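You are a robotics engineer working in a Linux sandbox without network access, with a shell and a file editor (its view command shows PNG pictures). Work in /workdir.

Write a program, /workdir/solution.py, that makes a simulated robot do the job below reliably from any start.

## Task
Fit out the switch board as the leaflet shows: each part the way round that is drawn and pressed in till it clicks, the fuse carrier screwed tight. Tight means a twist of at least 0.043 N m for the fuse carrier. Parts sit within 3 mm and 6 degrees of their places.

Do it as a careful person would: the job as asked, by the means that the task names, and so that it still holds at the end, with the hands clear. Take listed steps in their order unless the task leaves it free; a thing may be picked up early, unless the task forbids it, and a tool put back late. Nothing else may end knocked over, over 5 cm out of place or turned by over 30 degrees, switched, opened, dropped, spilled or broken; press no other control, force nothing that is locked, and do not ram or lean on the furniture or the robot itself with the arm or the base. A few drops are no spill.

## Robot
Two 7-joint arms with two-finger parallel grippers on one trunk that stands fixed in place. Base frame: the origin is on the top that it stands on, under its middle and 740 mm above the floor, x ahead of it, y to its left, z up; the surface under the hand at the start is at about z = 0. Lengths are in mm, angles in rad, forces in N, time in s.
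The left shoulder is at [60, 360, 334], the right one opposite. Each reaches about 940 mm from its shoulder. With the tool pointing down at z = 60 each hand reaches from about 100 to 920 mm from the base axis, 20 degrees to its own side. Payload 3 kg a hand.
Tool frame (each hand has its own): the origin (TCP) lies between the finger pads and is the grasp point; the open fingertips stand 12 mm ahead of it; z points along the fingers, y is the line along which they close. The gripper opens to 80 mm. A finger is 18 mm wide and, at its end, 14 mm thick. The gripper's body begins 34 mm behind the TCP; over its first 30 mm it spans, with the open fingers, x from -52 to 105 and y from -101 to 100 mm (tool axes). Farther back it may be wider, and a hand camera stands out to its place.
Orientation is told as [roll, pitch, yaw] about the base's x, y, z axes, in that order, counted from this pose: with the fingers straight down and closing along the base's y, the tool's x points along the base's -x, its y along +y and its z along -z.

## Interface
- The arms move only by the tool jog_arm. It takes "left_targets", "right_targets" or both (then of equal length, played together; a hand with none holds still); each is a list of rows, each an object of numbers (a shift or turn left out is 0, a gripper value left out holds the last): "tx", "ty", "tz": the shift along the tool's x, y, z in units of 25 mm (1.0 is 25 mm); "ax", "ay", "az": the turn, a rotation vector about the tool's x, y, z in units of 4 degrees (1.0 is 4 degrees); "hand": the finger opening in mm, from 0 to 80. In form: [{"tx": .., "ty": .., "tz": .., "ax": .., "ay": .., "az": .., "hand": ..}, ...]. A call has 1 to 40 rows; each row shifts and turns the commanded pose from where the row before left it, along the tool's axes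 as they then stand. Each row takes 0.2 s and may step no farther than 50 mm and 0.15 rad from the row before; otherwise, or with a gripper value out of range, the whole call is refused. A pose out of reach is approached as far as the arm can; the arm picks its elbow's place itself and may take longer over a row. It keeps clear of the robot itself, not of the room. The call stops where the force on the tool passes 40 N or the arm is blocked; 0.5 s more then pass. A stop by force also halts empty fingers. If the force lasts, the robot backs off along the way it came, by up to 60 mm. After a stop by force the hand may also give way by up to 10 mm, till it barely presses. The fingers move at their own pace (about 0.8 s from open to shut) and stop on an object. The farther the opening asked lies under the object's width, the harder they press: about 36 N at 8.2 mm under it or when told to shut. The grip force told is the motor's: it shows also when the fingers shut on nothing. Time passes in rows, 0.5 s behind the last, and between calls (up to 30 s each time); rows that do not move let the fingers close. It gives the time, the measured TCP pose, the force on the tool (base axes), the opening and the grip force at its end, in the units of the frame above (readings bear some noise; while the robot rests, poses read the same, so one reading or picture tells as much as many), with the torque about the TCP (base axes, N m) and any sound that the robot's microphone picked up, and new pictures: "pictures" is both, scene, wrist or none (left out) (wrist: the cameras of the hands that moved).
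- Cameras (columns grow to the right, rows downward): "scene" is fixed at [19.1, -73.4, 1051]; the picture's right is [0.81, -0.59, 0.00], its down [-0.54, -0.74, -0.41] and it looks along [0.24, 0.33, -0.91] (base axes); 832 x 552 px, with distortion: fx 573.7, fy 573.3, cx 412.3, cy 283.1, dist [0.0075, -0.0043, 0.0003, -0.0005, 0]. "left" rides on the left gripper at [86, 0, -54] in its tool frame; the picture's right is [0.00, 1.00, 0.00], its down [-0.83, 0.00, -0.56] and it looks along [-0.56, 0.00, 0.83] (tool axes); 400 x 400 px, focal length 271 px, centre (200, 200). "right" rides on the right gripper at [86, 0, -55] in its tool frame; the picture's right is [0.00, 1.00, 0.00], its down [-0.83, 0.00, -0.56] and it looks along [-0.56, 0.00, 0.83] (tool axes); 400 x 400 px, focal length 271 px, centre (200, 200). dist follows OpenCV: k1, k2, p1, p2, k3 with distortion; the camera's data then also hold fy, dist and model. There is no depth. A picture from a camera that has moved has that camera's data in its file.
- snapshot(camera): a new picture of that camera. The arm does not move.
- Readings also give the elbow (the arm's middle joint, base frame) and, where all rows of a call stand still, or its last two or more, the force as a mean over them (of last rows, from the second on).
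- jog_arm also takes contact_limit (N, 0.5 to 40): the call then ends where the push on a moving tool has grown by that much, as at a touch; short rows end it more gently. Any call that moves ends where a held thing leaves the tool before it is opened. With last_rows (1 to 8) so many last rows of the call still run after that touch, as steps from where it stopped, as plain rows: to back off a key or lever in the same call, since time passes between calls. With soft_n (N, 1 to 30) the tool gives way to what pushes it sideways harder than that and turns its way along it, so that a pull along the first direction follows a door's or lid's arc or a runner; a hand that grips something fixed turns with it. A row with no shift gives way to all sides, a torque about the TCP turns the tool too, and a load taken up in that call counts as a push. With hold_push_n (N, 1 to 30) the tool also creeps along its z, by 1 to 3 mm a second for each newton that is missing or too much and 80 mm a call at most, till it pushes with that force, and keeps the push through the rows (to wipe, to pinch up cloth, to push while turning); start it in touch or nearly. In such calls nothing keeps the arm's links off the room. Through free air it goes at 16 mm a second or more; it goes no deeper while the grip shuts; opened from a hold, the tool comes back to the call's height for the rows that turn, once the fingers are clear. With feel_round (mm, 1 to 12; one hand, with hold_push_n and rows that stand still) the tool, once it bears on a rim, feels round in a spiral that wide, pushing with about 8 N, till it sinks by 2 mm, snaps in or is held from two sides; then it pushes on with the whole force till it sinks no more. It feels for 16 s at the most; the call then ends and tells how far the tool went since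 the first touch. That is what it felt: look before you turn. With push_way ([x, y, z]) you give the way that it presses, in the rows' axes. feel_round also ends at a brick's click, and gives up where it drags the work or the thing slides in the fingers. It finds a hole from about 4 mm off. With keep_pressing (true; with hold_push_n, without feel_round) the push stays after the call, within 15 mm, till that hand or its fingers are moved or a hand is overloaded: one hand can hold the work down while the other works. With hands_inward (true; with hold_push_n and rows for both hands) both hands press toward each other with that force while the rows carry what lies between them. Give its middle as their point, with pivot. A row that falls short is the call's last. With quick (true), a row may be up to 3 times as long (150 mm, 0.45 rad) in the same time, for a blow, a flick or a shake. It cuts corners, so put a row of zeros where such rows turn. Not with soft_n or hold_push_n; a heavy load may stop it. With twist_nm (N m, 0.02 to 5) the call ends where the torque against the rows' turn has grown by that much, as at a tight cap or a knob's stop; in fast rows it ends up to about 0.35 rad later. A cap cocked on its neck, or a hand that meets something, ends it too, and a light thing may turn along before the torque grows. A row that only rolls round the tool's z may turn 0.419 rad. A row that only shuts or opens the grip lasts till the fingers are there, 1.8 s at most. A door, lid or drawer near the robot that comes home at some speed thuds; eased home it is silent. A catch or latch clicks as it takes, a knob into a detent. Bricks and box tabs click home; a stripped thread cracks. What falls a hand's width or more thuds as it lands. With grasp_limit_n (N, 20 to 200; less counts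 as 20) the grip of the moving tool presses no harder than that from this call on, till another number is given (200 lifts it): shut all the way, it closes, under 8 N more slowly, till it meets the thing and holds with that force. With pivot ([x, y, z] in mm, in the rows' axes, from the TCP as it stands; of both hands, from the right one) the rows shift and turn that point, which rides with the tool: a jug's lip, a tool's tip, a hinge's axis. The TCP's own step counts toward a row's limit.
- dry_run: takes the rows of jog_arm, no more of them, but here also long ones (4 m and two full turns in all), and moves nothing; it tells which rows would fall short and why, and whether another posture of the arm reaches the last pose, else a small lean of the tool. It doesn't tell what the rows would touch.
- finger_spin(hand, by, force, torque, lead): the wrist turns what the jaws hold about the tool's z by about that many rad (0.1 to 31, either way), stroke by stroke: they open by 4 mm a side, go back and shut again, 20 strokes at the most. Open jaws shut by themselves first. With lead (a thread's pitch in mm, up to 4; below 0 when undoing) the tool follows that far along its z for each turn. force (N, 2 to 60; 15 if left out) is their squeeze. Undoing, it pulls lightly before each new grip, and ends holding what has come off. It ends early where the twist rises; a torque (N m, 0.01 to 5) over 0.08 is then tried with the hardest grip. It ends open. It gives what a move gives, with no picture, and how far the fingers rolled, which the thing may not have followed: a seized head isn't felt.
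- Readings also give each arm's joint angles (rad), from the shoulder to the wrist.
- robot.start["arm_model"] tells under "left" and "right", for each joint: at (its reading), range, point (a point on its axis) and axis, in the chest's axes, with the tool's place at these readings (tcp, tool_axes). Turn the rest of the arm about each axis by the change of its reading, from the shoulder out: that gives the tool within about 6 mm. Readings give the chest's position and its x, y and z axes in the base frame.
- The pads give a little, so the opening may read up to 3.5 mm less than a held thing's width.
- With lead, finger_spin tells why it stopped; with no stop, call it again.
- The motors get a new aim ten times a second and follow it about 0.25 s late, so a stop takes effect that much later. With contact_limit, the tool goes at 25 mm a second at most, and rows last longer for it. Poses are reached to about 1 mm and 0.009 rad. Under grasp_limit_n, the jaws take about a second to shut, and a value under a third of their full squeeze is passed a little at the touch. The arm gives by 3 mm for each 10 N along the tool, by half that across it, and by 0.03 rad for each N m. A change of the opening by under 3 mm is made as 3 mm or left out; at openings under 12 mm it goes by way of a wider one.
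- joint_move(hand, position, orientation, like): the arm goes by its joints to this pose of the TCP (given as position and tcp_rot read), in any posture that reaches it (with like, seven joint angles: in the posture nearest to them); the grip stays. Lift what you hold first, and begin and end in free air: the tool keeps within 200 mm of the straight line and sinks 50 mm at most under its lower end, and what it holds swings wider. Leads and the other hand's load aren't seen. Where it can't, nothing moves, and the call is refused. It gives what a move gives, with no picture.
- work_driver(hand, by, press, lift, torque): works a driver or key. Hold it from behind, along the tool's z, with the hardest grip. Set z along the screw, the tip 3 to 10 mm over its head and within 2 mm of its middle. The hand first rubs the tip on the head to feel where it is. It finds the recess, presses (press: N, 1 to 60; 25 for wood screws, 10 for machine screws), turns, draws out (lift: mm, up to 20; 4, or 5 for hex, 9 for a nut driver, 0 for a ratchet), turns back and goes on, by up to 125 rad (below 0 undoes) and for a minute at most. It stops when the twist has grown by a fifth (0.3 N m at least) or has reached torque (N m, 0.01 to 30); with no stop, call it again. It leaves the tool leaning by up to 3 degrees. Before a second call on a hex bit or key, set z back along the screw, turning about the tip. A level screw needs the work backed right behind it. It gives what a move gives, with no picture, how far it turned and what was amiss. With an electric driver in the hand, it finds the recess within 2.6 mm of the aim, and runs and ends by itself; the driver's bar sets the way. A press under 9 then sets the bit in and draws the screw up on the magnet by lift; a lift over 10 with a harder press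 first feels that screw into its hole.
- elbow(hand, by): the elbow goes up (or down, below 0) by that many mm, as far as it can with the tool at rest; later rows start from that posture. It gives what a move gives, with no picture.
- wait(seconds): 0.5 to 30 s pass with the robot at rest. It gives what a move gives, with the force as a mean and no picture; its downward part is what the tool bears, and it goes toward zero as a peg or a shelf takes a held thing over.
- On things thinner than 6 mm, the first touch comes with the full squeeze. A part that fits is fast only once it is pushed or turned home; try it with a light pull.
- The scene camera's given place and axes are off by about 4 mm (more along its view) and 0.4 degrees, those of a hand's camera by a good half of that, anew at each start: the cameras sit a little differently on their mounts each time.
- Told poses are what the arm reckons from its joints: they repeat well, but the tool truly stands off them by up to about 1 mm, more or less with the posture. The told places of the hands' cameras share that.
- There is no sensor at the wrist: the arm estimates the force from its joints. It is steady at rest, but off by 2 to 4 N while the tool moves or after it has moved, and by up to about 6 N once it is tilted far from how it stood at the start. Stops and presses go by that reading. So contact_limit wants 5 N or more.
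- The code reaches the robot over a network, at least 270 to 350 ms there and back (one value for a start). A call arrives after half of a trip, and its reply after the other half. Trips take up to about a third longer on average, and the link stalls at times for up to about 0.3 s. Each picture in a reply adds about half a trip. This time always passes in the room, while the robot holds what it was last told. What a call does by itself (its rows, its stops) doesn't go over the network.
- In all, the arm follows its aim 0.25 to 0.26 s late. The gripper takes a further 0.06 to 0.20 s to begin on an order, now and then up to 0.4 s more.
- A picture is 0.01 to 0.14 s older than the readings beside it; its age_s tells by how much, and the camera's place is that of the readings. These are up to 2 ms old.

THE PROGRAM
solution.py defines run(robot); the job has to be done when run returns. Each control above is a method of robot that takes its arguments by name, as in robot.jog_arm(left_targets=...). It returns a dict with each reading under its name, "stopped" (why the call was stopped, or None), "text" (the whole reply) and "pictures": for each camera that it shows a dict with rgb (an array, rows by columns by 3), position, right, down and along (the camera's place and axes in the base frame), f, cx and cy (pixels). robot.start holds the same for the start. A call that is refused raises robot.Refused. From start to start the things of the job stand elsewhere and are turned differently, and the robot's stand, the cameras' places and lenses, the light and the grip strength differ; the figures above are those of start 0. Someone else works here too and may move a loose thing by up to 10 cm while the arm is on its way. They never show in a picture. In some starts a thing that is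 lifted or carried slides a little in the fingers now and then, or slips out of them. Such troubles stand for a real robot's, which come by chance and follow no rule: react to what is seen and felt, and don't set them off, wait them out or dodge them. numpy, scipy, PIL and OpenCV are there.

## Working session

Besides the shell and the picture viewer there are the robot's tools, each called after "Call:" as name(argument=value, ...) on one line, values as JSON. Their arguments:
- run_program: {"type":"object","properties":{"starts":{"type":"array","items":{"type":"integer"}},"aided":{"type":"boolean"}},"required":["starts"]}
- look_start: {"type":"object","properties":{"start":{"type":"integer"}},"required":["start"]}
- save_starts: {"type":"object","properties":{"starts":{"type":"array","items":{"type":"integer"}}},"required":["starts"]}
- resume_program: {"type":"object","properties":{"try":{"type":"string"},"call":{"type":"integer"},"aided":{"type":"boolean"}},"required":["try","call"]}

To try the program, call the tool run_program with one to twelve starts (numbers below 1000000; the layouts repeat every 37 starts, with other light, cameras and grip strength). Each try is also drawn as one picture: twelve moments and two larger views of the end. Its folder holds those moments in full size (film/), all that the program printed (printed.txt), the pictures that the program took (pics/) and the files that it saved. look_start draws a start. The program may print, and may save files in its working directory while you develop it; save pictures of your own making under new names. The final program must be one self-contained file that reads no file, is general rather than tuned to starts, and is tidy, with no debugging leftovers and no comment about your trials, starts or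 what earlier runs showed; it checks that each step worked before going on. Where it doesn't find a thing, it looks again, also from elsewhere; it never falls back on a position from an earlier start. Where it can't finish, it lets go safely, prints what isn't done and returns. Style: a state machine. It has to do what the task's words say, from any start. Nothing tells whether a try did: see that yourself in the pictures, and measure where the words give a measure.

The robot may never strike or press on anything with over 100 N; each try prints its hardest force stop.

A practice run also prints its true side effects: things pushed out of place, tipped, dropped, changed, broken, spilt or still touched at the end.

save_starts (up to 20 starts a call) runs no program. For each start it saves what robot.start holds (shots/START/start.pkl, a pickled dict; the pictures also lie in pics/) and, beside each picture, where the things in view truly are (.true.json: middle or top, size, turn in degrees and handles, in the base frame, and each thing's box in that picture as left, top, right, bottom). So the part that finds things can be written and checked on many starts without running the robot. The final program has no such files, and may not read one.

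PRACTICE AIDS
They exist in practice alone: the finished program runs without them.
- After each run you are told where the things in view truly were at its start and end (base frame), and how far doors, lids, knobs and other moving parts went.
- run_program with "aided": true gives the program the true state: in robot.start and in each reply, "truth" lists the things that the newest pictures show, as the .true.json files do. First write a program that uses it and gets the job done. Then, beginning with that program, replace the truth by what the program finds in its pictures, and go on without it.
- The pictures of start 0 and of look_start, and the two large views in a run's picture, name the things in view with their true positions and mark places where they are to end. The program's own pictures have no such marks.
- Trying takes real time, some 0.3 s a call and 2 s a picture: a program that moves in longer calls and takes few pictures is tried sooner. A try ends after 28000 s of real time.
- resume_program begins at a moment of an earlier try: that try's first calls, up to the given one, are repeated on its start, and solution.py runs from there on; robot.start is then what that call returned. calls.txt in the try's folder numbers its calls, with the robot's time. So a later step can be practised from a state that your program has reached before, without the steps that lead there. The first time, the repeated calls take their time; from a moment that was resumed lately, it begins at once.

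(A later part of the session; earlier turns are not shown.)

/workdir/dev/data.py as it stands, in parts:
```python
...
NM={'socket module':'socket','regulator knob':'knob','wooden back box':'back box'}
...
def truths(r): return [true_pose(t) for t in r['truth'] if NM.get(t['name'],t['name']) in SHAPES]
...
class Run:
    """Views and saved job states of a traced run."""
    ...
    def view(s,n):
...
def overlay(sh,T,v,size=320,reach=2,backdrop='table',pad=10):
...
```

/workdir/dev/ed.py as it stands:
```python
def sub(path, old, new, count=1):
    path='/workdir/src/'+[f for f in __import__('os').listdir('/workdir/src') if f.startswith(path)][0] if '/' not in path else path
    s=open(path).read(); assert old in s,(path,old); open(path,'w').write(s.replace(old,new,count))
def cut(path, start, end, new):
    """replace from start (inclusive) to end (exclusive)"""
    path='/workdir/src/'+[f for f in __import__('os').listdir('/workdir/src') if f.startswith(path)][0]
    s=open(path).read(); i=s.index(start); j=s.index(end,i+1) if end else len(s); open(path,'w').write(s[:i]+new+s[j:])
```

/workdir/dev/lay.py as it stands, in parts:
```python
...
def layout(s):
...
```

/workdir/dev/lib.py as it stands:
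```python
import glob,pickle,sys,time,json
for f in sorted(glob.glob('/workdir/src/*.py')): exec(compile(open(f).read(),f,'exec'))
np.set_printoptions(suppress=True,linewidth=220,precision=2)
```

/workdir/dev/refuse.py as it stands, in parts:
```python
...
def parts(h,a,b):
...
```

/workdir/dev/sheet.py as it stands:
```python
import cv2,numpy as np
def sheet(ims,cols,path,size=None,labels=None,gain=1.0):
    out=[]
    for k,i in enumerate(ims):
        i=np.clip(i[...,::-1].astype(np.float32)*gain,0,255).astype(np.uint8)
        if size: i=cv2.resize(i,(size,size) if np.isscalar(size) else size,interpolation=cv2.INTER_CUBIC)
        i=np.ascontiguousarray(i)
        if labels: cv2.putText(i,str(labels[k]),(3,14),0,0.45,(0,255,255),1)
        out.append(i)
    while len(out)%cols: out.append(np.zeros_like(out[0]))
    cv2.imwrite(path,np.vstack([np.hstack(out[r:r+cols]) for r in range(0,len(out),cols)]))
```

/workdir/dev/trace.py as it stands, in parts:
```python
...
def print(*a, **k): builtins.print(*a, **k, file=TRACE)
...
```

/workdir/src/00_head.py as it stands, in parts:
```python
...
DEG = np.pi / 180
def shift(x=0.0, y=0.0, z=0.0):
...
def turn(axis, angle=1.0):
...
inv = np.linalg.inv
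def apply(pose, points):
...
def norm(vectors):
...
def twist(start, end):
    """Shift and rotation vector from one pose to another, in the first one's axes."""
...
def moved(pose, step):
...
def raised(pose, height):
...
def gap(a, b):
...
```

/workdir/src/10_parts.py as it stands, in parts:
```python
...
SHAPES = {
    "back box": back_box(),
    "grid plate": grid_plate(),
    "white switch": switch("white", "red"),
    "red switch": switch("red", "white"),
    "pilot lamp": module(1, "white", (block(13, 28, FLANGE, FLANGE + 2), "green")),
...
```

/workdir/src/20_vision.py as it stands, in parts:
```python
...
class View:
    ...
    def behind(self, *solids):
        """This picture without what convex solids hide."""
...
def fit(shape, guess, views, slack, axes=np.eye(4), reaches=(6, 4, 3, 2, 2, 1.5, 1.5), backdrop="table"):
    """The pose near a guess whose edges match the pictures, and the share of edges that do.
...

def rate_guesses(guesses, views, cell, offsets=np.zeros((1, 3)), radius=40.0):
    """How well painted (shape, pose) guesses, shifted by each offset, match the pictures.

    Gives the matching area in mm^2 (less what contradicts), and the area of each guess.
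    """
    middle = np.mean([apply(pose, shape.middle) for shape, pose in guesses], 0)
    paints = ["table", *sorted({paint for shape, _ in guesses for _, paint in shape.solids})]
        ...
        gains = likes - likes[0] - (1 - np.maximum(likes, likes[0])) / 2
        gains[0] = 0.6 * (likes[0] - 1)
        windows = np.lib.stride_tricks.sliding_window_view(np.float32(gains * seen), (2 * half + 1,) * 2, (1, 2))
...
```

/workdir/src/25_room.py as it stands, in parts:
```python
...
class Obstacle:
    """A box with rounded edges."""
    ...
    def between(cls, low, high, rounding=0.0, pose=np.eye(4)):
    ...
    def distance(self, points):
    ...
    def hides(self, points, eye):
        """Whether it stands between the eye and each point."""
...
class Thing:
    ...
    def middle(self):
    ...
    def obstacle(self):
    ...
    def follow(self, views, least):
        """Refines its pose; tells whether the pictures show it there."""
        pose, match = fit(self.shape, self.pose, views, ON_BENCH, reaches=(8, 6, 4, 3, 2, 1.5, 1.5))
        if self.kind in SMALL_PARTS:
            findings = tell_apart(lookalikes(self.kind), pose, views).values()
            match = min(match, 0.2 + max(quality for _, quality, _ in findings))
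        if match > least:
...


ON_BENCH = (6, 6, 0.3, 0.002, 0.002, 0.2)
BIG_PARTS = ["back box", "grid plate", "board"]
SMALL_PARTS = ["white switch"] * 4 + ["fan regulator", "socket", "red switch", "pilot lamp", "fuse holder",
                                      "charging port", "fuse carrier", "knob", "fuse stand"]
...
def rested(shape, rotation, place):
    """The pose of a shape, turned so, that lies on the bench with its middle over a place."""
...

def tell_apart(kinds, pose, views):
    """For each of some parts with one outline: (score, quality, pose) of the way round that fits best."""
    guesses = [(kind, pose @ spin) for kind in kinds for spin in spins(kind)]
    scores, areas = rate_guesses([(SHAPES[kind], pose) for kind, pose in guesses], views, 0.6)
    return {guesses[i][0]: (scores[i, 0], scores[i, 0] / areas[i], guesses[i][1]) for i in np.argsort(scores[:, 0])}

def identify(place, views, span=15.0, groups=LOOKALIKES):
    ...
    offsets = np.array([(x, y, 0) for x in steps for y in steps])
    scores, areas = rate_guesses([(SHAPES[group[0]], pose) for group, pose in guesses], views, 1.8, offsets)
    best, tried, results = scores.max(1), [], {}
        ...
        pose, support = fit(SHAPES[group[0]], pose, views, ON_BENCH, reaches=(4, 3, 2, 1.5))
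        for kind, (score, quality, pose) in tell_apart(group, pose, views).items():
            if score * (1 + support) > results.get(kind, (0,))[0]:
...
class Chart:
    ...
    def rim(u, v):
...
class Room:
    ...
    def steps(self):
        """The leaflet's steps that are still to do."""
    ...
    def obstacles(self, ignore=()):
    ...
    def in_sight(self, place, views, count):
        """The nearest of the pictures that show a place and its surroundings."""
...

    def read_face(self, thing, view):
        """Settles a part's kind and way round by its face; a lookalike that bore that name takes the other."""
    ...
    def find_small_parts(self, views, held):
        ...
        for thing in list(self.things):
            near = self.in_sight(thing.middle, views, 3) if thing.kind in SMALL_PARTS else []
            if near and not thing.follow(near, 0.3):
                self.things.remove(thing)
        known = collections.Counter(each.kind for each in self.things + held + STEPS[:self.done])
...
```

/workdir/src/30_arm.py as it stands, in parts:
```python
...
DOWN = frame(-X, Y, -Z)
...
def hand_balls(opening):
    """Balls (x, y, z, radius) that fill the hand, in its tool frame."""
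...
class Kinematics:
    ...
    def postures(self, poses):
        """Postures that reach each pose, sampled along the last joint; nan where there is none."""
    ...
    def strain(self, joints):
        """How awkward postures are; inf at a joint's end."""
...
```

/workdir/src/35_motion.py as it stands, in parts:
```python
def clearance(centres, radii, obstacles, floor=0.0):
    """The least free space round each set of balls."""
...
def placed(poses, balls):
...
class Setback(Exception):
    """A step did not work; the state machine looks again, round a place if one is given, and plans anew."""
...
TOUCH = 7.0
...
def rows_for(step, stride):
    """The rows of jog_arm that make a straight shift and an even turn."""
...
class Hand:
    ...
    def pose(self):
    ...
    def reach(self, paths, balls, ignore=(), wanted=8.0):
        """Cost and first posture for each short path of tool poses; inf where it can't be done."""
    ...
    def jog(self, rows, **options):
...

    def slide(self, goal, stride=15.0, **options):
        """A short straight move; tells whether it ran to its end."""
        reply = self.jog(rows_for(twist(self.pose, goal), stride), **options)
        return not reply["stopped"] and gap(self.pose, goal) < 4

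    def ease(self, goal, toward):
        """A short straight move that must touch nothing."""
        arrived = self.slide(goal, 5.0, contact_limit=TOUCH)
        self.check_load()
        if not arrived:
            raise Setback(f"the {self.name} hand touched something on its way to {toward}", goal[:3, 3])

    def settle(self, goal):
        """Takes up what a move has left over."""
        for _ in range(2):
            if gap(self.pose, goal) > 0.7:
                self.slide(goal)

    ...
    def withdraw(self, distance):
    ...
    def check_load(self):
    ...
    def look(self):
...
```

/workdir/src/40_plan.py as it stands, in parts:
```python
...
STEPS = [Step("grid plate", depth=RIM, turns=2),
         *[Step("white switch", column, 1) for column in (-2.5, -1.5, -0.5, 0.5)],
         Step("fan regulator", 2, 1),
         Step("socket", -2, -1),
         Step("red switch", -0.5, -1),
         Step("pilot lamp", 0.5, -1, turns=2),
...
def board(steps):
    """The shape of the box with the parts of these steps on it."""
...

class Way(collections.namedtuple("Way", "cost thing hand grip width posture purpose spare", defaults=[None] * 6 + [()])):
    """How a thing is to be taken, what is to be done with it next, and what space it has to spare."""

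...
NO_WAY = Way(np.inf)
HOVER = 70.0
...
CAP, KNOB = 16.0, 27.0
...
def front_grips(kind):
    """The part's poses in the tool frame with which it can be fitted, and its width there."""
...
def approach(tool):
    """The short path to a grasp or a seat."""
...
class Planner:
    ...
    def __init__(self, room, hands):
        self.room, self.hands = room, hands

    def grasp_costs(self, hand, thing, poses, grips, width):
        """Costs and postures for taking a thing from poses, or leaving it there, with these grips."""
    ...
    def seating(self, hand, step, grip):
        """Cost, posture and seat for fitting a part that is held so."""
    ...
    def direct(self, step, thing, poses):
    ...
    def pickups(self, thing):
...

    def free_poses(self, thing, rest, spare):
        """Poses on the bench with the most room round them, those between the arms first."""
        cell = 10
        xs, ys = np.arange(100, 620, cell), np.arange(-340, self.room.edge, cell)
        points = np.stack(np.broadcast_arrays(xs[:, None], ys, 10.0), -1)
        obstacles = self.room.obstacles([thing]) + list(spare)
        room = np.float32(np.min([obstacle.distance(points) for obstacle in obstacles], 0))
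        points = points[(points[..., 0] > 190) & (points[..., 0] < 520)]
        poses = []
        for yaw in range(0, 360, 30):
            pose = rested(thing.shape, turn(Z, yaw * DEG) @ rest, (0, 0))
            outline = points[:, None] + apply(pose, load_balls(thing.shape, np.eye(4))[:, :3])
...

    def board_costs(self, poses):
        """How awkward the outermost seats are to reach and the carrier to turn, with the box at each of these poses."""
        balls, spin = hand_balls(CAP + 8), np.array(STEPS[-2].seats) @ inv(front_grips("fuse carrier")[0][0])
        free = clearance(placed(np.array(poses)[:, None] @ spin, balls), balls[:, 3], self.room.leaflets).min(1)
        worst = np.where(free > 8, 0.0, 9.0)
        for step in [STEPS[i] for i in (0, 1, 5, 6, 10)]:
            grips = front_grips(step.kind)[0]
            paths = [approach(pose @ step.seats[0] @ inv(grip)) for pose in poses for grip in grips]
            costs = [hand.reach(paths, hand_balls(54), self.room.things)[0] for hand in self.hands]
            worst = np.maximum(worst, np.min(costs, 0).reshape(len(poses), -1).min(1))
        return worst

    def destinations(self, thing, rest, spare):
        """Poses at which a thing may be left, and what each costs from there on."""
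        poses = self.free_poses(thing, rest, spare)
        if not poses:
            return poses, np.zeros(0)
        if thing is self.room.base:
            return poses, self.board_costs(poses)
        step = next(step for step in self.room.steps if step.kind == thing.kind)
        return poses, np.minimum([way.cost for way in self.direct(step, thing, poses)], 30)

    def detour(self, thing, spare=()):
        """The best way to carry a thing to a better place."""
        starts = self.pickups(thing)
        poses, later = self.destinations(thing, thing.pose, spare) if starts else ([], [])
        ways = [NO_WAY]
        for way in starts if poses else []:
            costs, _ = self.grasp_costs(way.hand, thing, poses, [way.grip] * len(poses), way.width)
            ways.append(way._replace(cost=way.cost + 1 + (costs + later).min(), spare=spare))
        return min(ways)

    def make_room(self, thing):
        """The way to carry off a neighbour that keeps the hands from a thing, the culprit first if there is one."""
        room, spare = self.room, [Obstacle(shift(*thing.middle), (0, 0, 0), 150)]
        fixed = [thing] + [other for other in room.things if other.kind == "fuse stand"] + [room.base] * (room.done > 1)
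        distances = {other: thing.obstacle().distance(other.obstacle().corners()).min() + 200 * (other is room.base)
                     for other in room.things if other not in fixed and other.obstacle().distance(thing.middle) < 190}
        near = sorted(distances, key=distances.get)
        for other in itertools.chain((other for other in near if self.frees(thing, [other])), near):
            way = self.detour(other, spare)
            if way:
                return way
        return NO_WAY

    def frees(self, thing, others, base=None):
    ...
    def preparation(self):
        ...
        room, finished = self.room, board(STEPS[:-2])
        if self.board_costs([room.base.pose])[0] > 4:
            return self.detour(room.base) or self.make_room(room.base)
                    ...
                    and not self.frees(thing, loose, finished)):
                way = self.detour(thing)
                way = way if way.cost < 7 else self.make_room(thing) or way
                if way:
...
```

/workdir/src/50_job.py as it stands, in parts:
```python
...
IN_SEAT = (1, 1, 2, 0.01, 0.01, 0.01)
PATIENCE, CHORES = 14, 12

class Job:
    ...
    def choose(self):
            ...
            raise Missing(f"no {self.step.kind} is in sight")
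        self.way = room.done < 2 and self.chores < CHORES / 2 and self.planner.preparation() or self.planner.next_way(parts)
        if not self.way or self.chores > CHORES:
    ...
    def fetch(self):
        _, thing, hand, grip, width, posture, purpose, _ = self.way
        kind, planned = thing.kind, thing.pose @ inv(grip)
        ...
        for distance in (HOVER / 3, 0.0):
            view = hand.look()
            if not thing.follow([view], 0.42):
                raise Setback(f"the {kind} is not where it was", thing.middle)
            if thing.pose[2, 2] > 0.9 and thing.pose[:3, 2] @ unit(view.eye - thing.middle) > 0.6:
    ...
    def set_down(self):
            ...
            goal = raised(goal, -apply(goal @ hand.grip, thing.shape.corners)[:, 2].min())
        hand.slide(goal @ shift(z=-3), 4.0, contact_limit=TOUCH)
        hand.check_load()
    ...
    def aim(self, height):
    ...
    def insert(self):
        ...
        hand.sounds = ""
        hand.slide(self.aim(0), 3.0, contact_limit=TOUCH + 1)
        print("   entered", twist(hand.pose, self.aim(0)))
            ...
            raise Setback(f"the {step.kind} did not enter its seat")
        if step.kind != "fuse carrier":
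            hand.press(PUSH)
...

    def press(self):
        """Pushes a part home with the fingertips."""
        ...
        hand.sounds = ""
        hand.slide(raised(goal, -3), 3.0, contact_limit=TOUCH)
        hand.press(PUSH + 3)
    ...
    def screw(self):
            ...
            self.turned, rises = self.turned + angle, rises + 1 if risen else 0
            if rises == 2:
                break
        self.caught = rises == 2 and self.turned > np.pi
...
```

```bash
cd /workdir && cat > /tmp/c5.py <<'EOF'
exec(open('dev/lay.py').read())
R=Run('025_start5'); job=R.job(164,'CHOOSE'); P=job.planner; room=job.room
print(room.base.pose, P.board_costs([room.base.pose]), room.edge, [apply(o.pose,(0,0,85)).round() for o in room.leaflets])
for st in STEPS[:11]:
    print(st.kind,[[round(P.seating(h,st,g)[0],1) for g in front_grips(st.kind)[0][:2]] for h in job.hands])
print([(o.pose[:2,3].round(),o.half[:2].round()) for o in room.clutter])
job=R.job(27,'CHOOSE'); P=job.planner; room=job.room; print([(t.kind,t.middle[:2].round()) for t in room.things])
poses,later=P.destinations(room.base,room.base.pose,()); print([(p[:2,3].round().tolist(),round(c,1)) for p,c in zip(poses,later)][:40])
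R=Run('025_start1'); ims=[]
for n in (597,627,661,677,764,778):
    v=R.view(n); T=[p for k,p in truths(v.rec) if k=='fuse carrier'][0]; ims.append(overlay(SHAPES['fuse carrier'],T,v,size=260,pad=80))
sheet(ims,6,'/tmp/a.png')
EOF
python3 /tmp/c5.py
```

```text
[[ -0.05  -1.     0.   440.2 ]
 [  1.    -0.05  -0.01 390.37]
 [  0.01   0.     1.    -0.35]
 [  0.     0.     0.     1.  ]] [1.94] 811.0 [array([ 527., 1911.,  133.]), array([ 589., -209.,  133.]), array([643., 450., 133.])]
grid plate [[np.float64(inf), np.float64(inf)], [np.float64(1.3), np.float64(1.3)]]
white switch [[np.float64(0.0), np.float64(0.7)], [np.float64(inf), np.float64(2.0)]]
white switch [[np.float64(0.0), np.float64(0.7)], [np.float64(inf), np.float64(inf)]]
white switch [[np.float64(inf), np.float64(inf)], [np.float64(inf), np.float64(inf)]]
white switch [[np.float64(inf), np.float64(inf)], [np.float64(inf), np.float64(inf)]]
fan regulator [[np.float64(inf), np.float64(inf)], [np.float64(2.1), np.float64(1.9)]]
socket [[np.float64(inf), np.float64(inf)], [np.float64(1.0), np.float64(1.0)]]
red switch [[np.float64(inf), np.float64(inf)], [np.float64(1.2), np.float64(0.9)]]
pilot lamp [[np.float64(inf), np.float64(inf)], [np.float64(1.2), np.float64(1.0)]]
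fuse holder [[np.float64(inf), np.float64(inf)], [np.float64(0.9), np.float64(1.0)]]
charging port [[np.float64(inf), np.float64(inf)], [np.float64(0.6), np.float64(0.7)]]
[(array([ 251., -432.]), array([26., 14.])), (array([ 244., -370.]), array([10., 10.])), (array([ 246., -316.]), array([10.,  8.])), (array([ 314., -210.]), array([48., 72.])), (array([ 248., -104.]), array([8., 6.])), (array([248., -48.]), array([6., 6.])), (array([246.,   6.]), array([6., 8.])), (array([ 314., -428.]), array([11., 18.])), (array([ 300., -366.]), array([10.,  8.])), (array([ 302., -316.]), array([10., 10.])), (array([ 302., -104.]), array([8., 6.])), (array([302., -47.]), array([8., 6.])), (array([302.,   6.]), array([6., 6.])), (array([ 357., -370.]), array([10.,  8.])), (array([ 356., -312.]), array([10.,  6.])), (array([ 357., -104.]), array([8., 8.])), (array([356.,   6.]), array([6., 6.])), (array([358., -48.]), array([6., 6.])), (array([ 388., -428.]), array([14., 18.])), (array([ 406., -340.]), array([12., 10.])), (array([ 621., -484.]), array([ 9., 47.])), (array([613.,  80.]), array([19.,  9.]))]
[('back box', array([356., 441.])), ('grid plate', array([402., 687.])), ('socket', array([571.,  84.])), ('fan regulator', array([422., 153.])), ('fuse stand', array([262., 685.])), ('white switch', array([457., 256.])), ('fuse holder', array([490., 164.])), ('pilot lamp', array([324., 299.])), ('white switch', array([202., 208.])), ('white switch', array([299., 109.])), ('charging port', array([205., 363.])), ('red switch', array([198., 296.])), ('white switch', array([151.,  77.])), ('knob', array([203., 462.])), ('fuse carrier', array([185., 583.]))]
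[([420.0, 450.0], np.float64(inf)), ([350.0, 450.0], np.float64(inf)), ([440.0, 390.0], np.float64(2.0)), ([400.0, 440.0], np.float64(inf)), ([410.0, 380.0], np.float64(inf)), ([380.0, 430.0], np.float64(inf)), ([320.0, 430.0], np.float64(inf)), ([370.0, 450.0], np.float64(3.6)), ([430.0, 420.0], np.float64(inf)), ([430.0, 480.0], np.float64(inf)), ([400.0, 450.0], np.float64(inf)), ([400.0, 430.0], np.float64(2.0)), ([340.0, 450.0], np.float64(inf)), ([420.0, 450.0], np.float64(inf)), ([350.0, 450.0], np.float64(inf)), ([440.0, 390.0], np.float64(2.0)), ([400.0, 440.0], np.float64(inf)), ([410.0, 380.0], np.float64(inf)), ([380.0, 430.0], np.float64(inf)), ([320.0, 430.0], np.float64(inf)), ([370.0, 450.0], np.float64(inf)), ([430.0, 420.0], np.float64(inf)), ([430.0, 480.0], np.float64(inf)), ([400.0, 450.0], np.float64(inf)), ([400.0, 430.0], np.float64(2.0)), ([340.0, 450.0], np.float64(inf))]
```

View /tmp/a.png

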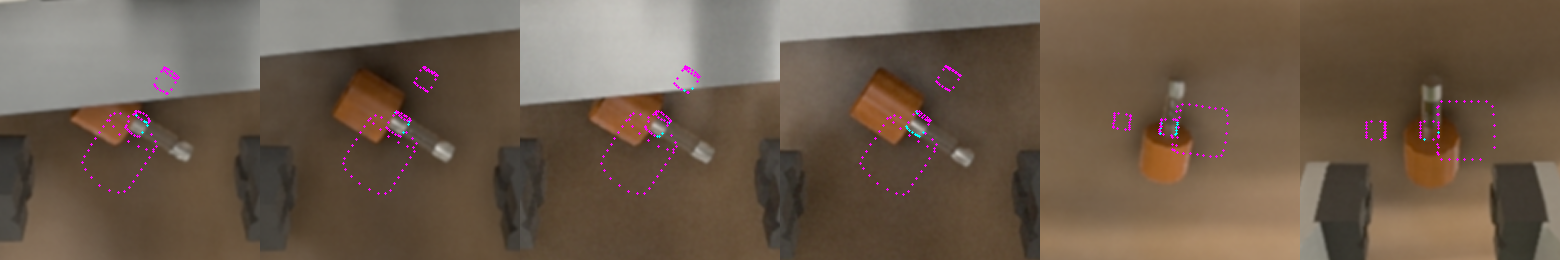

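```bash
cd /workdir && cat > /tmp/c6.py <<'EOF'
exec(open('dev/lay.py').read())
R=Run('025_start5'); job=R.job(164,'CHOOSE'); P=job.planner; room=job.room
xs=np.arange(520,199,-30); ys=np.arange(660,-160,-30)
for h in job.hands:
  print(h.name,'  '.join('%3d'%y for y in ys))
  for x in xs:
    row=''
    for y in ys:
        c=h.reach([approach(shift(x,y,70.5)@turn(Z,a*DEG)@DOWN) for a in (0,90,180,270)],hand_balls(54),room.things)[0]
        row+=''.join('.' if not np.isfinite(k) else str(min(int(k),9)) for k in c)+' '
    print('%4d'%x,row)
h=[h for h in job.hands if h.name=='left'][0]
for z in (70,100,140):
    E=h.arm.postures((shift(405,375,z)@turn(Z,90*DEG)@DOWN)[None])[0]; s=h.arm.strain(E); print(z,np.isfinite(s).sum(),E[np.nanargmin(s)],s.min(), E[np.isfinite(E).all(1)][:,3].min())
EOF
python3 /tmp/c6.py
```

```text
right 660  630  600  570  540  510  480  450  420  390  360  330  300  270  240  210  180  150  120   90   60   30    0  -30  -60  -90  -120  -150
 520 .... .... .... .... .... .... .... .... .... .... .... .... 0... 0... 0... 0000 0000 0000 0000 0000 0000 0001 1... 1... 1... 1... 1... 1... 
 490 .... .... .... .... .... .... .... .... .... .... .... .... 0000 0000 0000 0000 0000 0000 0000 0000 0000 0000 0... 0... 0... 0... 0... 0... 
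 460 .... .... .... .... .... .... .... .... .... .... .... 0001 0000 0000 0000 0000 0000 0000 0000 0000 0000 0000 0000 0000 0000 0000 0000 0000 
 430 .... .... .... .... .... .... .... .... .... .... .... 0000 0000 0000 0000 0000 0000 0000 0000 0000 0000 0000 0000 0000 0000 0001 0001 0001 
 400 .... .... .... .... .... .... .... .... .... .... 0000 0000 0000 0000 0000 0000 0000 0000 0000 0000 0000 0000 0000 0000 0000 0001 0001 0002 
 370 .... .... .... .... .... .... .... .... .... .... 0000 0000 0000 0000 0000 0000 0000 0000 0000 0000 0000 0000 0000 0000 0001 0001 0002 222. 
 340 .... .... .... .... .... .... .... .... .... 0000 0000 0000 0000 0000 0000 0000 0000 0000 0000 0000 0000 0000 0000 0000 0001 0002 2222 .... 
 310 .... .... .... .... .... .... .... .... .... 0000 0000 0000 0000 0000 0000 0000 0000 0000 0000 0000 0000 0000 0000 0001 0001 3333 .... .... 
 280 .... .... .... .... .... .... .... .... .... ...2 0000 0000 0000 0000 0000 0000 0000 0000 0000 0000 0000 0000 0001 0001 1111 .... .... .... 
 250 .... .... .... .... .... .... .... .... .... .... ..0. ..0. .202 0000 0000 0000 0000 0000 0000 0000 0000 0000 0001 1111 1111 .... .... 3333 
 220 .... .... .... .... .... .... .... .... .... .... ..3. ..1. ..0. ..0. 0000 0000 0000 0000 0000 0000 0000 0000 0001 1111 .... .... .... 3333 
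left 660  630  600  570  540  510  480  450  420  390  360  330  300  270  240  210  180  150  120   90   60   30    0  -30  -60  -90  -120  -150
 520 0000 0000 0000 0000 0000 0000 0000 0111 0111 0222 0... 0... 0... 0... 0... 0000 0000 0000 0000 0000 0000 0100 1... 1... 1... 1... 1... 1... 
 490 0000 0000 0000 0000 0000 0000 0000 0000 0000 0000 0000 0000 0000 0000 0000 0000 0000 0000 0000 0000 0000 0000 0... 0... 0... 0... 0... 0... 
 460 0000 0000 0010 0000 0000 0000 0000 0000 0000 0000 0000 0000 0000 0000 0000 0000 0000 0000 0000 0000 0000 0000 0000 0000 0000 0000 0000 0000 
 430 0000 0000 0010 0010 0010 0010 0010 1111 1121 1111 1221 1.11 1211 1.11 0000 0100 0100 0100 0100 0000 0100 0000 0000 0000 0000 0000 0000 0000 
 400 0000 0010 0010 0010 0010 1111 1111 1221 .... .... .... .... .... 2222 1211 1111 0110 0100 0100 0100 0100 0100 0000 0000 0000 0000 0000 0000 
 370 0000 0010 0010 1111 1111 .... .... .... .... .... .... .... .... .... .... .... 1211 1111 0100 0100 0100 0100 0000 0000 0000 0000 0000 0000 
 340 0010 0010 1111 1111 .... .... .... .... .... 3333 3333 3333 .... .... .... .... .... 1211 1111 0100 0100 0100 0000 0000 0000 0000 0000 0000 
 310 0010 1111 1122 .... .... .... 3333 3333 3333 3333 3333 3333 3333 3333 3333 .... .... .... 2222 1111 0100 0100 0000 0000 0000 0000 0000 0000 
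 280 1111 1112 .... .... ..3. 4333 3333 4333 .... .... .... .... .... 3334 3333 3333 3333 .... .... 1211 1111 0100 0100 0000 0000 0000 0000 0000 
 250 1111 .... .... 3333 3333 3333 .... .... .... .... .... .... .... .... .... 3333 3333 3333 .... .... 1211 1111 0100 0000 0000 0000 0000 0000 
 220 .... .... .... 3333 3333 .... .... .... .... .... .... .... .... .... .... .... 3333 3333 .... .... .... 1111 0100 0100 0000 0000 0000 0000 
70 20 [ 1.49  0.53 -1.25  2.77  1.23  0.53  0.68] 1.5455038430115926 2.3139262193573273
100 14 [-1.42 -0.74  1.66  2.78  1.27  0.78  0.68] 1.8901446458677729 2.324151492065351
140 0 [-0.04 -0.19 -0.    2.9  -0.    0.44  1.53] inf 2.326432287723254
```

```bash
cd /workdir && sed -n '/^#29[0-9] .*FETCH red/,/^#33/p' runs/025_start1/trace.txt | cut -c1-230 | head -20; grep -h "entered\|nudged\|felt" runs/025*/trace.txt | cut -c1-60; cat > dev/moved.py <<'EOF'
"""things that truly moved between looks while no hand held or neared them"""
exec(open('dev/data.py').read())
for d in sorted(glob.glob(f'runs/{sys.argv[1]}*')):
    R=Run(d.split('/')[-1]); last={}; out=[]
    for n in sorted(R.looks):
        r=R.looks[n]
        for t in r['truth'] or []:
            if t['name'] in('white switch','key cap','drive') or t['centre'][2]>40 and t['name'] not in('leaflet','key chart'): continue
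            if sum(u['name']==t['name'] for u in r['truth'])>1: continue
            c=np.array(t['centre'])
            if t['name'] in last and norm(c-last[t['name']][1])>4:
                n0=last[t['name']][0]; k=NM.get(t['name'],t['name'])
                if not any(R.looks[m]['load'] in (k,'board') for m in R.looks if n0<=m<=n): out.append(f"{t['name']} #{n0}-{n} {last[t['name']][1]}->{c}")
            last[t['name']]=n,c
    print(d,out)
EOF
python3 dev/moved.py 025; python3 dev/moved.py 017;  python3 dev/moved.py 022
```

```text
#296 537s FETCH red switch
   #302 follow red switch True [ 0.73 -0.82] [ 0.12  0.16 -0.2 ] 0.8 [('red switch', [-0.4, -0.5, 0.1], 13.0, 86)]
   #304 follow red switch True [ 0.72 -0.81] [-0.1  -0.23 -0.36] 0.3 [('red switch', [-0.3, -0.3, 0.5], 13.0, 86)]
   #305 jog_arm stopped in row 5 (left hand): the force on the tool changed by as much as was asked; the c {} F [-1.1, 0.5, 0.5] w 54.3
FETCH: the left hand touched something on its way to the red switch
#305 556s RECOVER red switch
#306 558s LOOK_AROUND red switch
   things board 409,218; fuse stand 261,385; fuse holder 223,167; pilot lamp 416,33; charging port 109,29; red switch 479,-48; knob 236,15; fuse carrier 212,255 clutter 9
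   way 1.6 red switch [480. -48.  11.] left HAND_OVER tilt 0 w 40.0 cpu 0.0
#316 582s FETCH red switch
   #319 follow red switch True [ 0.72 -0.81] [ 0.43 -0.01 -0.28] 0.4 [('red switch', [-0.4, -0.6, -0.2], 13.0, 86)]
   #321 follow red switch True [ 0.63 -0.77] [ 0.4  -0.17 -0.51] 0.5 [('red switch', [-0.8, -0.4, 0.3], 13.0, 86)]
#324 600s HAND_OVER red switch
   #326 grip [0.96] [-0.76  0.05  0.71] [ 0.26  1.49 -0.11]
   #336 grip [ 0.79 -0.4 ] [ 0.31  0.19 -0.52] [0.14 0.01 0.15]
   fits [ 0.96  0.72  0.69  0.79 -0.4 ]
#336 620s INSERT red switch
   entered [ 0.1  -0.53  0.86 -0.    0.   -0.  ]
   entered [ 0.22  0.23 12.55  0.   -0.   -0.  ]
   entered [-0.21  0.04 12.58 -0.   -0.   -0.01]
   entered [ 0.54 -0.37 18.95 -0.    0.   -0.  ]
   nudged [-0.14  0.05  8.36 -0.    0.01 -0.  ]
   entered [ 0.12 -0.05  6.44 -0.    0.   -0.  ]
   entered [-0.14 -0.38  2.12 -0.   -0.    0.  ]
   entered [-0.34 -0.1   2.59  0.01 -0.    0.  ]
   entered [ 0.17 -0.04 13.29  0.    0.    0.  ]
   entered [ 0.54 -0.15  5.52  0.    0.    0.  ]
   entered [-0.22  0.45  7.51  0.    0.   -0.  ]
   entered [ 0.4   0.24 19.56  0.    0.    0.01]
   nudged [ 0.55 -0.1  18.65 -0.01  0.    0.  ]
   felt [ 0.28 -0.13  6.86 -0.01 -0.01 -0.  ]
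   entered [-0.28  0.3  16.16  0.    0.    0.  ]
   entered [ 0.67  0.17  0.83 -0.    0.    0.  ]
   entered [-0.16  0.12 11.25 -0.   -0.01  0.01]
   entered [ 0.11  0.2   7.16  0.   -0.   -0.  ]
runs/025_start1 []
runs/025_start5 ['wooden back box #35-48 [357. 441.  25.]->[441. 391.  25.]']
runs/017_start21 []
runs/017_start8 ['leaflet #512-524 [642. 108. 133.]->[648.  99. 133.]']
runs/022_start8 []
```

```bash
cd /workdir
cat > /tmp/e1.py <<'EOF'
exec(open('dev/ed.py').read())
# vision: ring only when searching
sub('20','def rate_guesses(guesses, views, cell, offsets=np.zeros((1, 3)), radius=40.0):','def rate_guesses(guesses, views, cell, surround, offsets=np.zeros((1, 3)), radius=40.0):')
sub('20','''    Gives the matching area in mm^2 (less what contradicts), and the area of each guess.
''','''    Gives the matching area in mm^2 (less what contradicts), and the area of each guess.
    surround tells how much it counts that the bench shows round a guess.
''')
sub('20','gains[0] = 0.6 * (likes[0] - 1)','gains[0] = surround * (likes[0] - 1)')
sub('25','def tell_apart(kinds, pose, views):','def tell_apart(kinds, pose, views, surround=0.0):')
sub('25','for kind, pose in guesses], views, 0.6)','for kind, pose in guesses], views, 0.6, surround)')
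sub('25','for group, pose in guesses], views, 1.8, offsets)','for group, pose in guesses], views, 1.8, 0.6, offsets)')
sub('25','in tell_apart(group, pose, views).items()','in tell_apart(group, pose, views, 0.6).items()')
sub('25','''        pose, match = fit(self.shape, self.pose, views, ON_BENCH, reaches=(8, 6, 4, 3, 2, 1.5, 1.5))
''','''        guess = rested(self.shape, self.pose, self.middle)
        pose, match = fit(self.shape, guess, views, ON_BENCH, reaches=(8, 6, 4, 3, 2, 1.5, 1.5))
''')
sub('25','match = min(match, 0.2 + max(','match = min(match, 0.1 + max(')
sub('25','''            near = self.in_sight(thing.middle, views, 3) if thing.kind in SMALL_PARTS else []
            if near and not thing.follow(near, 0.3):
''','''            near = [view for view in self.in_sight(thing.middle, views, 3) if norm(view.eye - thing.middle) < 400]
            if thing.kind in SMALL_PARTS and near and not thing.follow(near, 0.3):
''')
sub('25','''    def read_face(self, thing, view):''','''    def past_screens(self, view, thing):
        """A picture without the big things that hide some of a small one."""
        corners = thing.obstacle().corners()
        return view.behind(*[other.obstacle().corners() for other in self.things if other.kind in BIG_PARTS
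                             and other is not thing and other.obstacle().hides(corners, view.eye).sum() > 1
                             and thing.kind in SMALL_PARTS])

    def read_face(self, thing, view):''')
# motion
cut('35','    def slide(self, goal','    def settle(','''    def slide(self, goal, stride=15.0, **options):
        """A short straight move; tells whether it got there."""
        self.jog(rows_for(twist(self.pose, goal), stride), **options)
        return gap(self.pose, goal) < 3.5

    def feel_to(self, goal, stride):
        """Moves till the hand is there or has been stopped twice by a touch; tells whether it got there."""
        return any(self.slide(goal, stride, contact_limit=TOUCH) for _ in range(2))

    def ease(self, goal, toward):
        """A short straight move that must touch nothing."""
        arrived = self.feel_to(goal, 5.0)
        self.check_load()
        if not arrived:
            raise Setback(f"the {self.name} hand touched something on its way to {toward}", goal[:3, 3])

''')
sub('50','''            view = hand.look()
            if not thing.follow([view], 0.42):
                raise''','''            view = self.room.past_screens(hand.look(), thing)
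            if not thing.follow([view], 0.42) and distance:
                raise''')
sub('50','hand.slide(goal @ shift(z=-3), 4.0, contact_limit=TOUCH)','hand.feel_to(goal @ shift(z=-3), 4.0)')
sub('50','hand.slide(raised(goal, -3), 3.0, contact_limit=TOUCH)','hand.slide(raised(goal, -3), 3.0, contact_limit=TOUCH)')
cut('50','''        hand.slide(self.aim(0), 3.0, contact_limit=TOUCH + 1)''','''        if step.kind != "fuse carrier":''','''        self.enter(hand, step)
''')
sub('50','''    def press(self):''','''    def enter(self, hand, step):
        """Lowers the part into its seat, feeling round for the opening if it stands on the rim."""
        entered = 5.0 if step.kind == "fuse carrier" else step.depth - 4.5
        hand.slide(self.aim(0), 3.0, contact_limit=TOUCH + 1)
        print("   entered", twist(hand.pose, self.aim(0)))
        if self.height() > entered:
            hand.press(10, steps=int((self.height() - entered) / 3) + 3)
            print("   nudged", twist(hand.pose, self.aim(0)))
        if self.height() > entered:
            hand.jog([{}] * 3, hold_push_n=10.0, feel_round=3.5)
            print("   felt", twist(hand.pose, self.aim(0)))
        hand.check_load()
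        if self.height() > entered:
            hand.withdraw(HOVER - self.height())
            raise Setback(f"the {step.kind} did not enter its seat")

    def press(self):''')
sub('50','''            if rises == 2:
''','''            if rises == 2 or not angle + risen:
''')
# planning the board's place
sub('40','"cost thing hand grip width posture purpose spare", defaults=[None] * 6 + [()]','"cost thing hand grip width posture purpose goal spare", defaults=[None] * 7 + [()]')
sub('40','how a thing','how a thing') if False else None
sub('40','"""How a thing is to be taken, what is to be done with it next, and what space it has to spare."""','"""How a thing is to be taken, what is to be done with it next, where it may go and what space it has to spare."""')
sub('50','_, thing, hand, grip, width, posture, purpose, _ = self.way','_, thing, hand, grip, width, posture, purpose, _, _ = self.way')
sub('40','''    def free_poses(self, thing, rest, spare):
        """Poses on the bench with the most room round them, those between the arms first."""
''','''    def free_poses(self, thing, rest, obstacles):
        """Poses on the bench with the most room round them, those between the arms first."""
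''')
sub('40','''        obstacles = self.room.obstacles([thing]) + list(spare)
''','')
sub('40','for yaw in range(0, 360, 30):\n            pose = rested','for yaw in range(0, 360, 45 if thing.kind in BIG_PARTS else 30):\n            pose = rested')
cut('40','    def board_costs(self, poses):','    def make_room(','''    def board_costs(self, poses):
        """How awkward the seats are to reach and the carrier to turn, with the box at each of these poses."""
        poses = np.array(poses)
        balls, spin = hand_balls(CAP + 8), np.array(STEPS[-2].seats) @ inv(front_grips("fuse carrier")[0][0])
        free = clearance(placed(poses[:, None] @ spin, balls), balls[:, 3], self.room.leaflets).min(1)
        worst = np.where(free > 8, 0.0, np.inf)
        for step in self.room.steps:
            grips, left = front_grips(step.kind)[0][:4], np.isfinite(worst)
            paths = [approach(raised(pose, 5) @ step.seats[0] @ inv(grip)) for pose in poses[left] for grip in grips]
            costs = [hand.reach(paths, hand_balls(54), self.room.things)[0] for hand in self.hands]
            worst[left] = np.maximum(worst[left], np.min(costs, 0).reshape(-1, len(grips)).min(1))
        return worst

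    def loose_parts(self):
        return [thing for thing in self.room.things if thing.kind in SMALL_PARTS and thing.kind != "fuse stand"]

    def in_the_way(self, pose):
        """The loose parts that lie where the box would stand at this pose."""
        site = Obstacle.between(SHAPES["back box"].low, SHAPES["back box"].high, pose=pose)
        return [part for part in self.loose_parts() if site.distance(part.obstacle().corners()).min() < 8]

    def destinations(self, thing, rest, spare):
        """Poses at which a thing may be left, and what each costs from there on."""
        room = self.room
        poses = self.free_poses(thing, rest, room.obstacles([thing]) + list(spare))
        if thing is room.base:
            if thing in room.things:
                poses += self.free_poses(thing, rest, room.obstacles([thing] + self.loose_parts()) + list(spare))
            elif not self.in_the_way(self.site):
                poses.append(self.site)
            return poses, self.board_costs(poses) + [0.7 * len(self.in_the_way(pose)) for pose in poses] if poses else []
        step = next(step for step in room.steps if step.kind == thing.kind)
        return poses, np.minimum([way.cost for way in self.direct(step, thing, poses)], 30) if poses else []

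    def detour(self, thing, spare=()):
        """The best way to carry a thing to a better place."""
        starts = self.pickups(thing)
        poses, later = self.destinations(thing, thing.pose, spare) if starts else ([], [])
        ways = [NO_WAY]
        for way in starts if poses else []:
            costs = self.grasp_costs(way.hand, thing, poses, [way.grip] * len(poses), way.width)[0] + later
            ways.append(way._replace(cost=way.cost + 1 + costs.min(), goal=poses[costs.argmin()], spare=spare))
        return min(ways)

    def move_board(self):
        """The way to carry the board to a better place, or first a part that lies there."""
        way = self.detour(self.room.base)
        if not way:
            return self.make_room(self.room.base)
        self.site, spare = way.goal, [Obstacle.between((-100, -90, 0), (100, 90, 60), 10, way.goal)]
        return min([self.detour(part, spare) for part in self.in_the_way(way.goal)], default=way)

''')
sub('40','        self.room, self.hands = room, hands\n','        self.room, self.hands, self.site = room, hands, None\n')
cut('40','''        if self.board_costs([room.base.pose])[0] > 4:''','''                way = self.detour(thing)
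                way = way if''','''        if self.board_costs([room.base.pose])[0] > 3:
            return self.move_board()
        loose = [thing for thing in room.things if thing is not room.base and thing.kind != "fuse stand"]
        for thing in self.loose_parts():
            if room.base.obstacle().distance(thing.middle) < 170 and not self.frees(thing, loose, finished):
''')
sub('40','''            way = self.detour(other, spare)
            if way:
                return way
''','''            way = self.detour(other, spare)
            if way:
                self.site = way.goal
                return way
''')
sub('50','PATIENCE, CHORES = 14, 12','PATIENCE, CHORES = 14, 14')
sub('50','self.chores < CHORES / 2 and','self.chores < CHORES - 5 and')
EOF
python3 /tmp/e1.py; cat > dev/plan1.py <<'EOF'
exec(open('dev/lay.py').read())
def simulate(job,s):
    room=job.room; P=job.planner; out=[]; t0=time.time(); n=0
    while room.steps and n<30:
        step=room.steps[0]; parts=[t for t in room.things if t.kind==step.kind]
        if parts:
            way=P.preparation() if room.done<2 else NO_WAY; tag='P' if way else ''
            way=way or P.next_way(parts); th=way.thing or parts[0]
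            txt='%s%s%s%s %.1f'%(tag,'B'*bool(way.spare),th.kind.split()[-1][:4],tuple(th.middle[:2].round().astype(int).tolist()),way.cost)
            if way and way.purpose is State.SET_DOWN:
                room.things.remove(th)
                poses,later=P.destinations(th,th.pose,way.spare); c,_=P.grasp_costs(way.hand,th,poses,[way.grip]*len(poses),way.width)
                th.pose=poses[(c+later).argmin()]; n+=1; room.things.append(th)
                out.append(txt+('>%d,%d'%tuple(th.middle[:2]) if th is room.base else '')); continue
            room.things.remove(th)
            if way.cost>3.5: out.append(txt+'!!'*(not way))
        room.done+=1; room.base.kind='board'; room.base.shape=board(STEPS[:room.done])
    print(s,' '.join(out).replace(', ',','),'%.0fs'%(time.time()-t0),flush=True)
for s in sys.argv[1:]:
    if '_' in s:
        R=Run(s); job=R.job(min(k[0] for k in R.saves if k[1]=='CHOOSE'),'CHOOSE'); job.planner.site=None
    else: job=layout(int(s))
    simulate(job,s)
EOF
(python3 dev/plan1.py 025_start5 4 6 9 > /tmp/p1.txt 2>&1 &) ; python3 dev/plan1.py 15 18 19 16 5; sleep 20; cat /tmp/p1.txt
```

```text
15 Pbox(240,342) 1.4>340,-70 swit(137,80) 2.2 swit(415,84) 1.6 20s
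18 Pbox(354,451) 1.3>500,-110 swit(219,246) 1.7 16s
19 Pbox(358,430) 1.4>330,-90 swit(158,255) 2.4 hold(179,417) 4.4 19s
16 Pswit(229,317) 4.2 plat(449,548) 1.6 swit(201,235) 2.2 swit(61,100) 3.8 hold(505,256) 2.4 knob(233,470) 3.0 28s
5 Pbox(357,441) 1.4>340,-20 swit(152,77) 2.7 swit(299,109) 2.7 sock(571,83) 1.6 swit(198,297) 3.8 port(206,363) 2.6 knob(204,463) 3.3 29s
025_start5 PBlamp(324,299) 3.9 Pbox(356,441) 1.4>349,320 Pport(205,363) 5.7 Pswit(198,296) 3.6 swit(299,109) 1.5 swit(151,77) 2.0 swit(202,208) 3.1 swit(457,256) 3.2 sock(571,84) 4.2 knob(203,462) 3.5 56s
4 Pswit(179,281) 3.7 PBbox(345,261) 1.3>510,-180 swit(451,-24) 1.5 swit(405,-112) 2.3 hold(179,343) 3.4 knob(169,473) 3.3 34s
6 Pbox(413,530) 1.4>330,-100 regu(202,272) 2.0 swit(261,420) 2.5 hold(166,567) 2.7 port(199,496) 3.6 carr(156,692) 2.1 20s
9 Pbox(415,456) 2.0>310,-100 swit(232,373) 2.5 swit(187,432) 4.1 sock(285,305) 1.5 port(113,234) 2.9 19s
```

```bash
cd /workdir && python3 dev/mk.py
```

```text
(no output)
```

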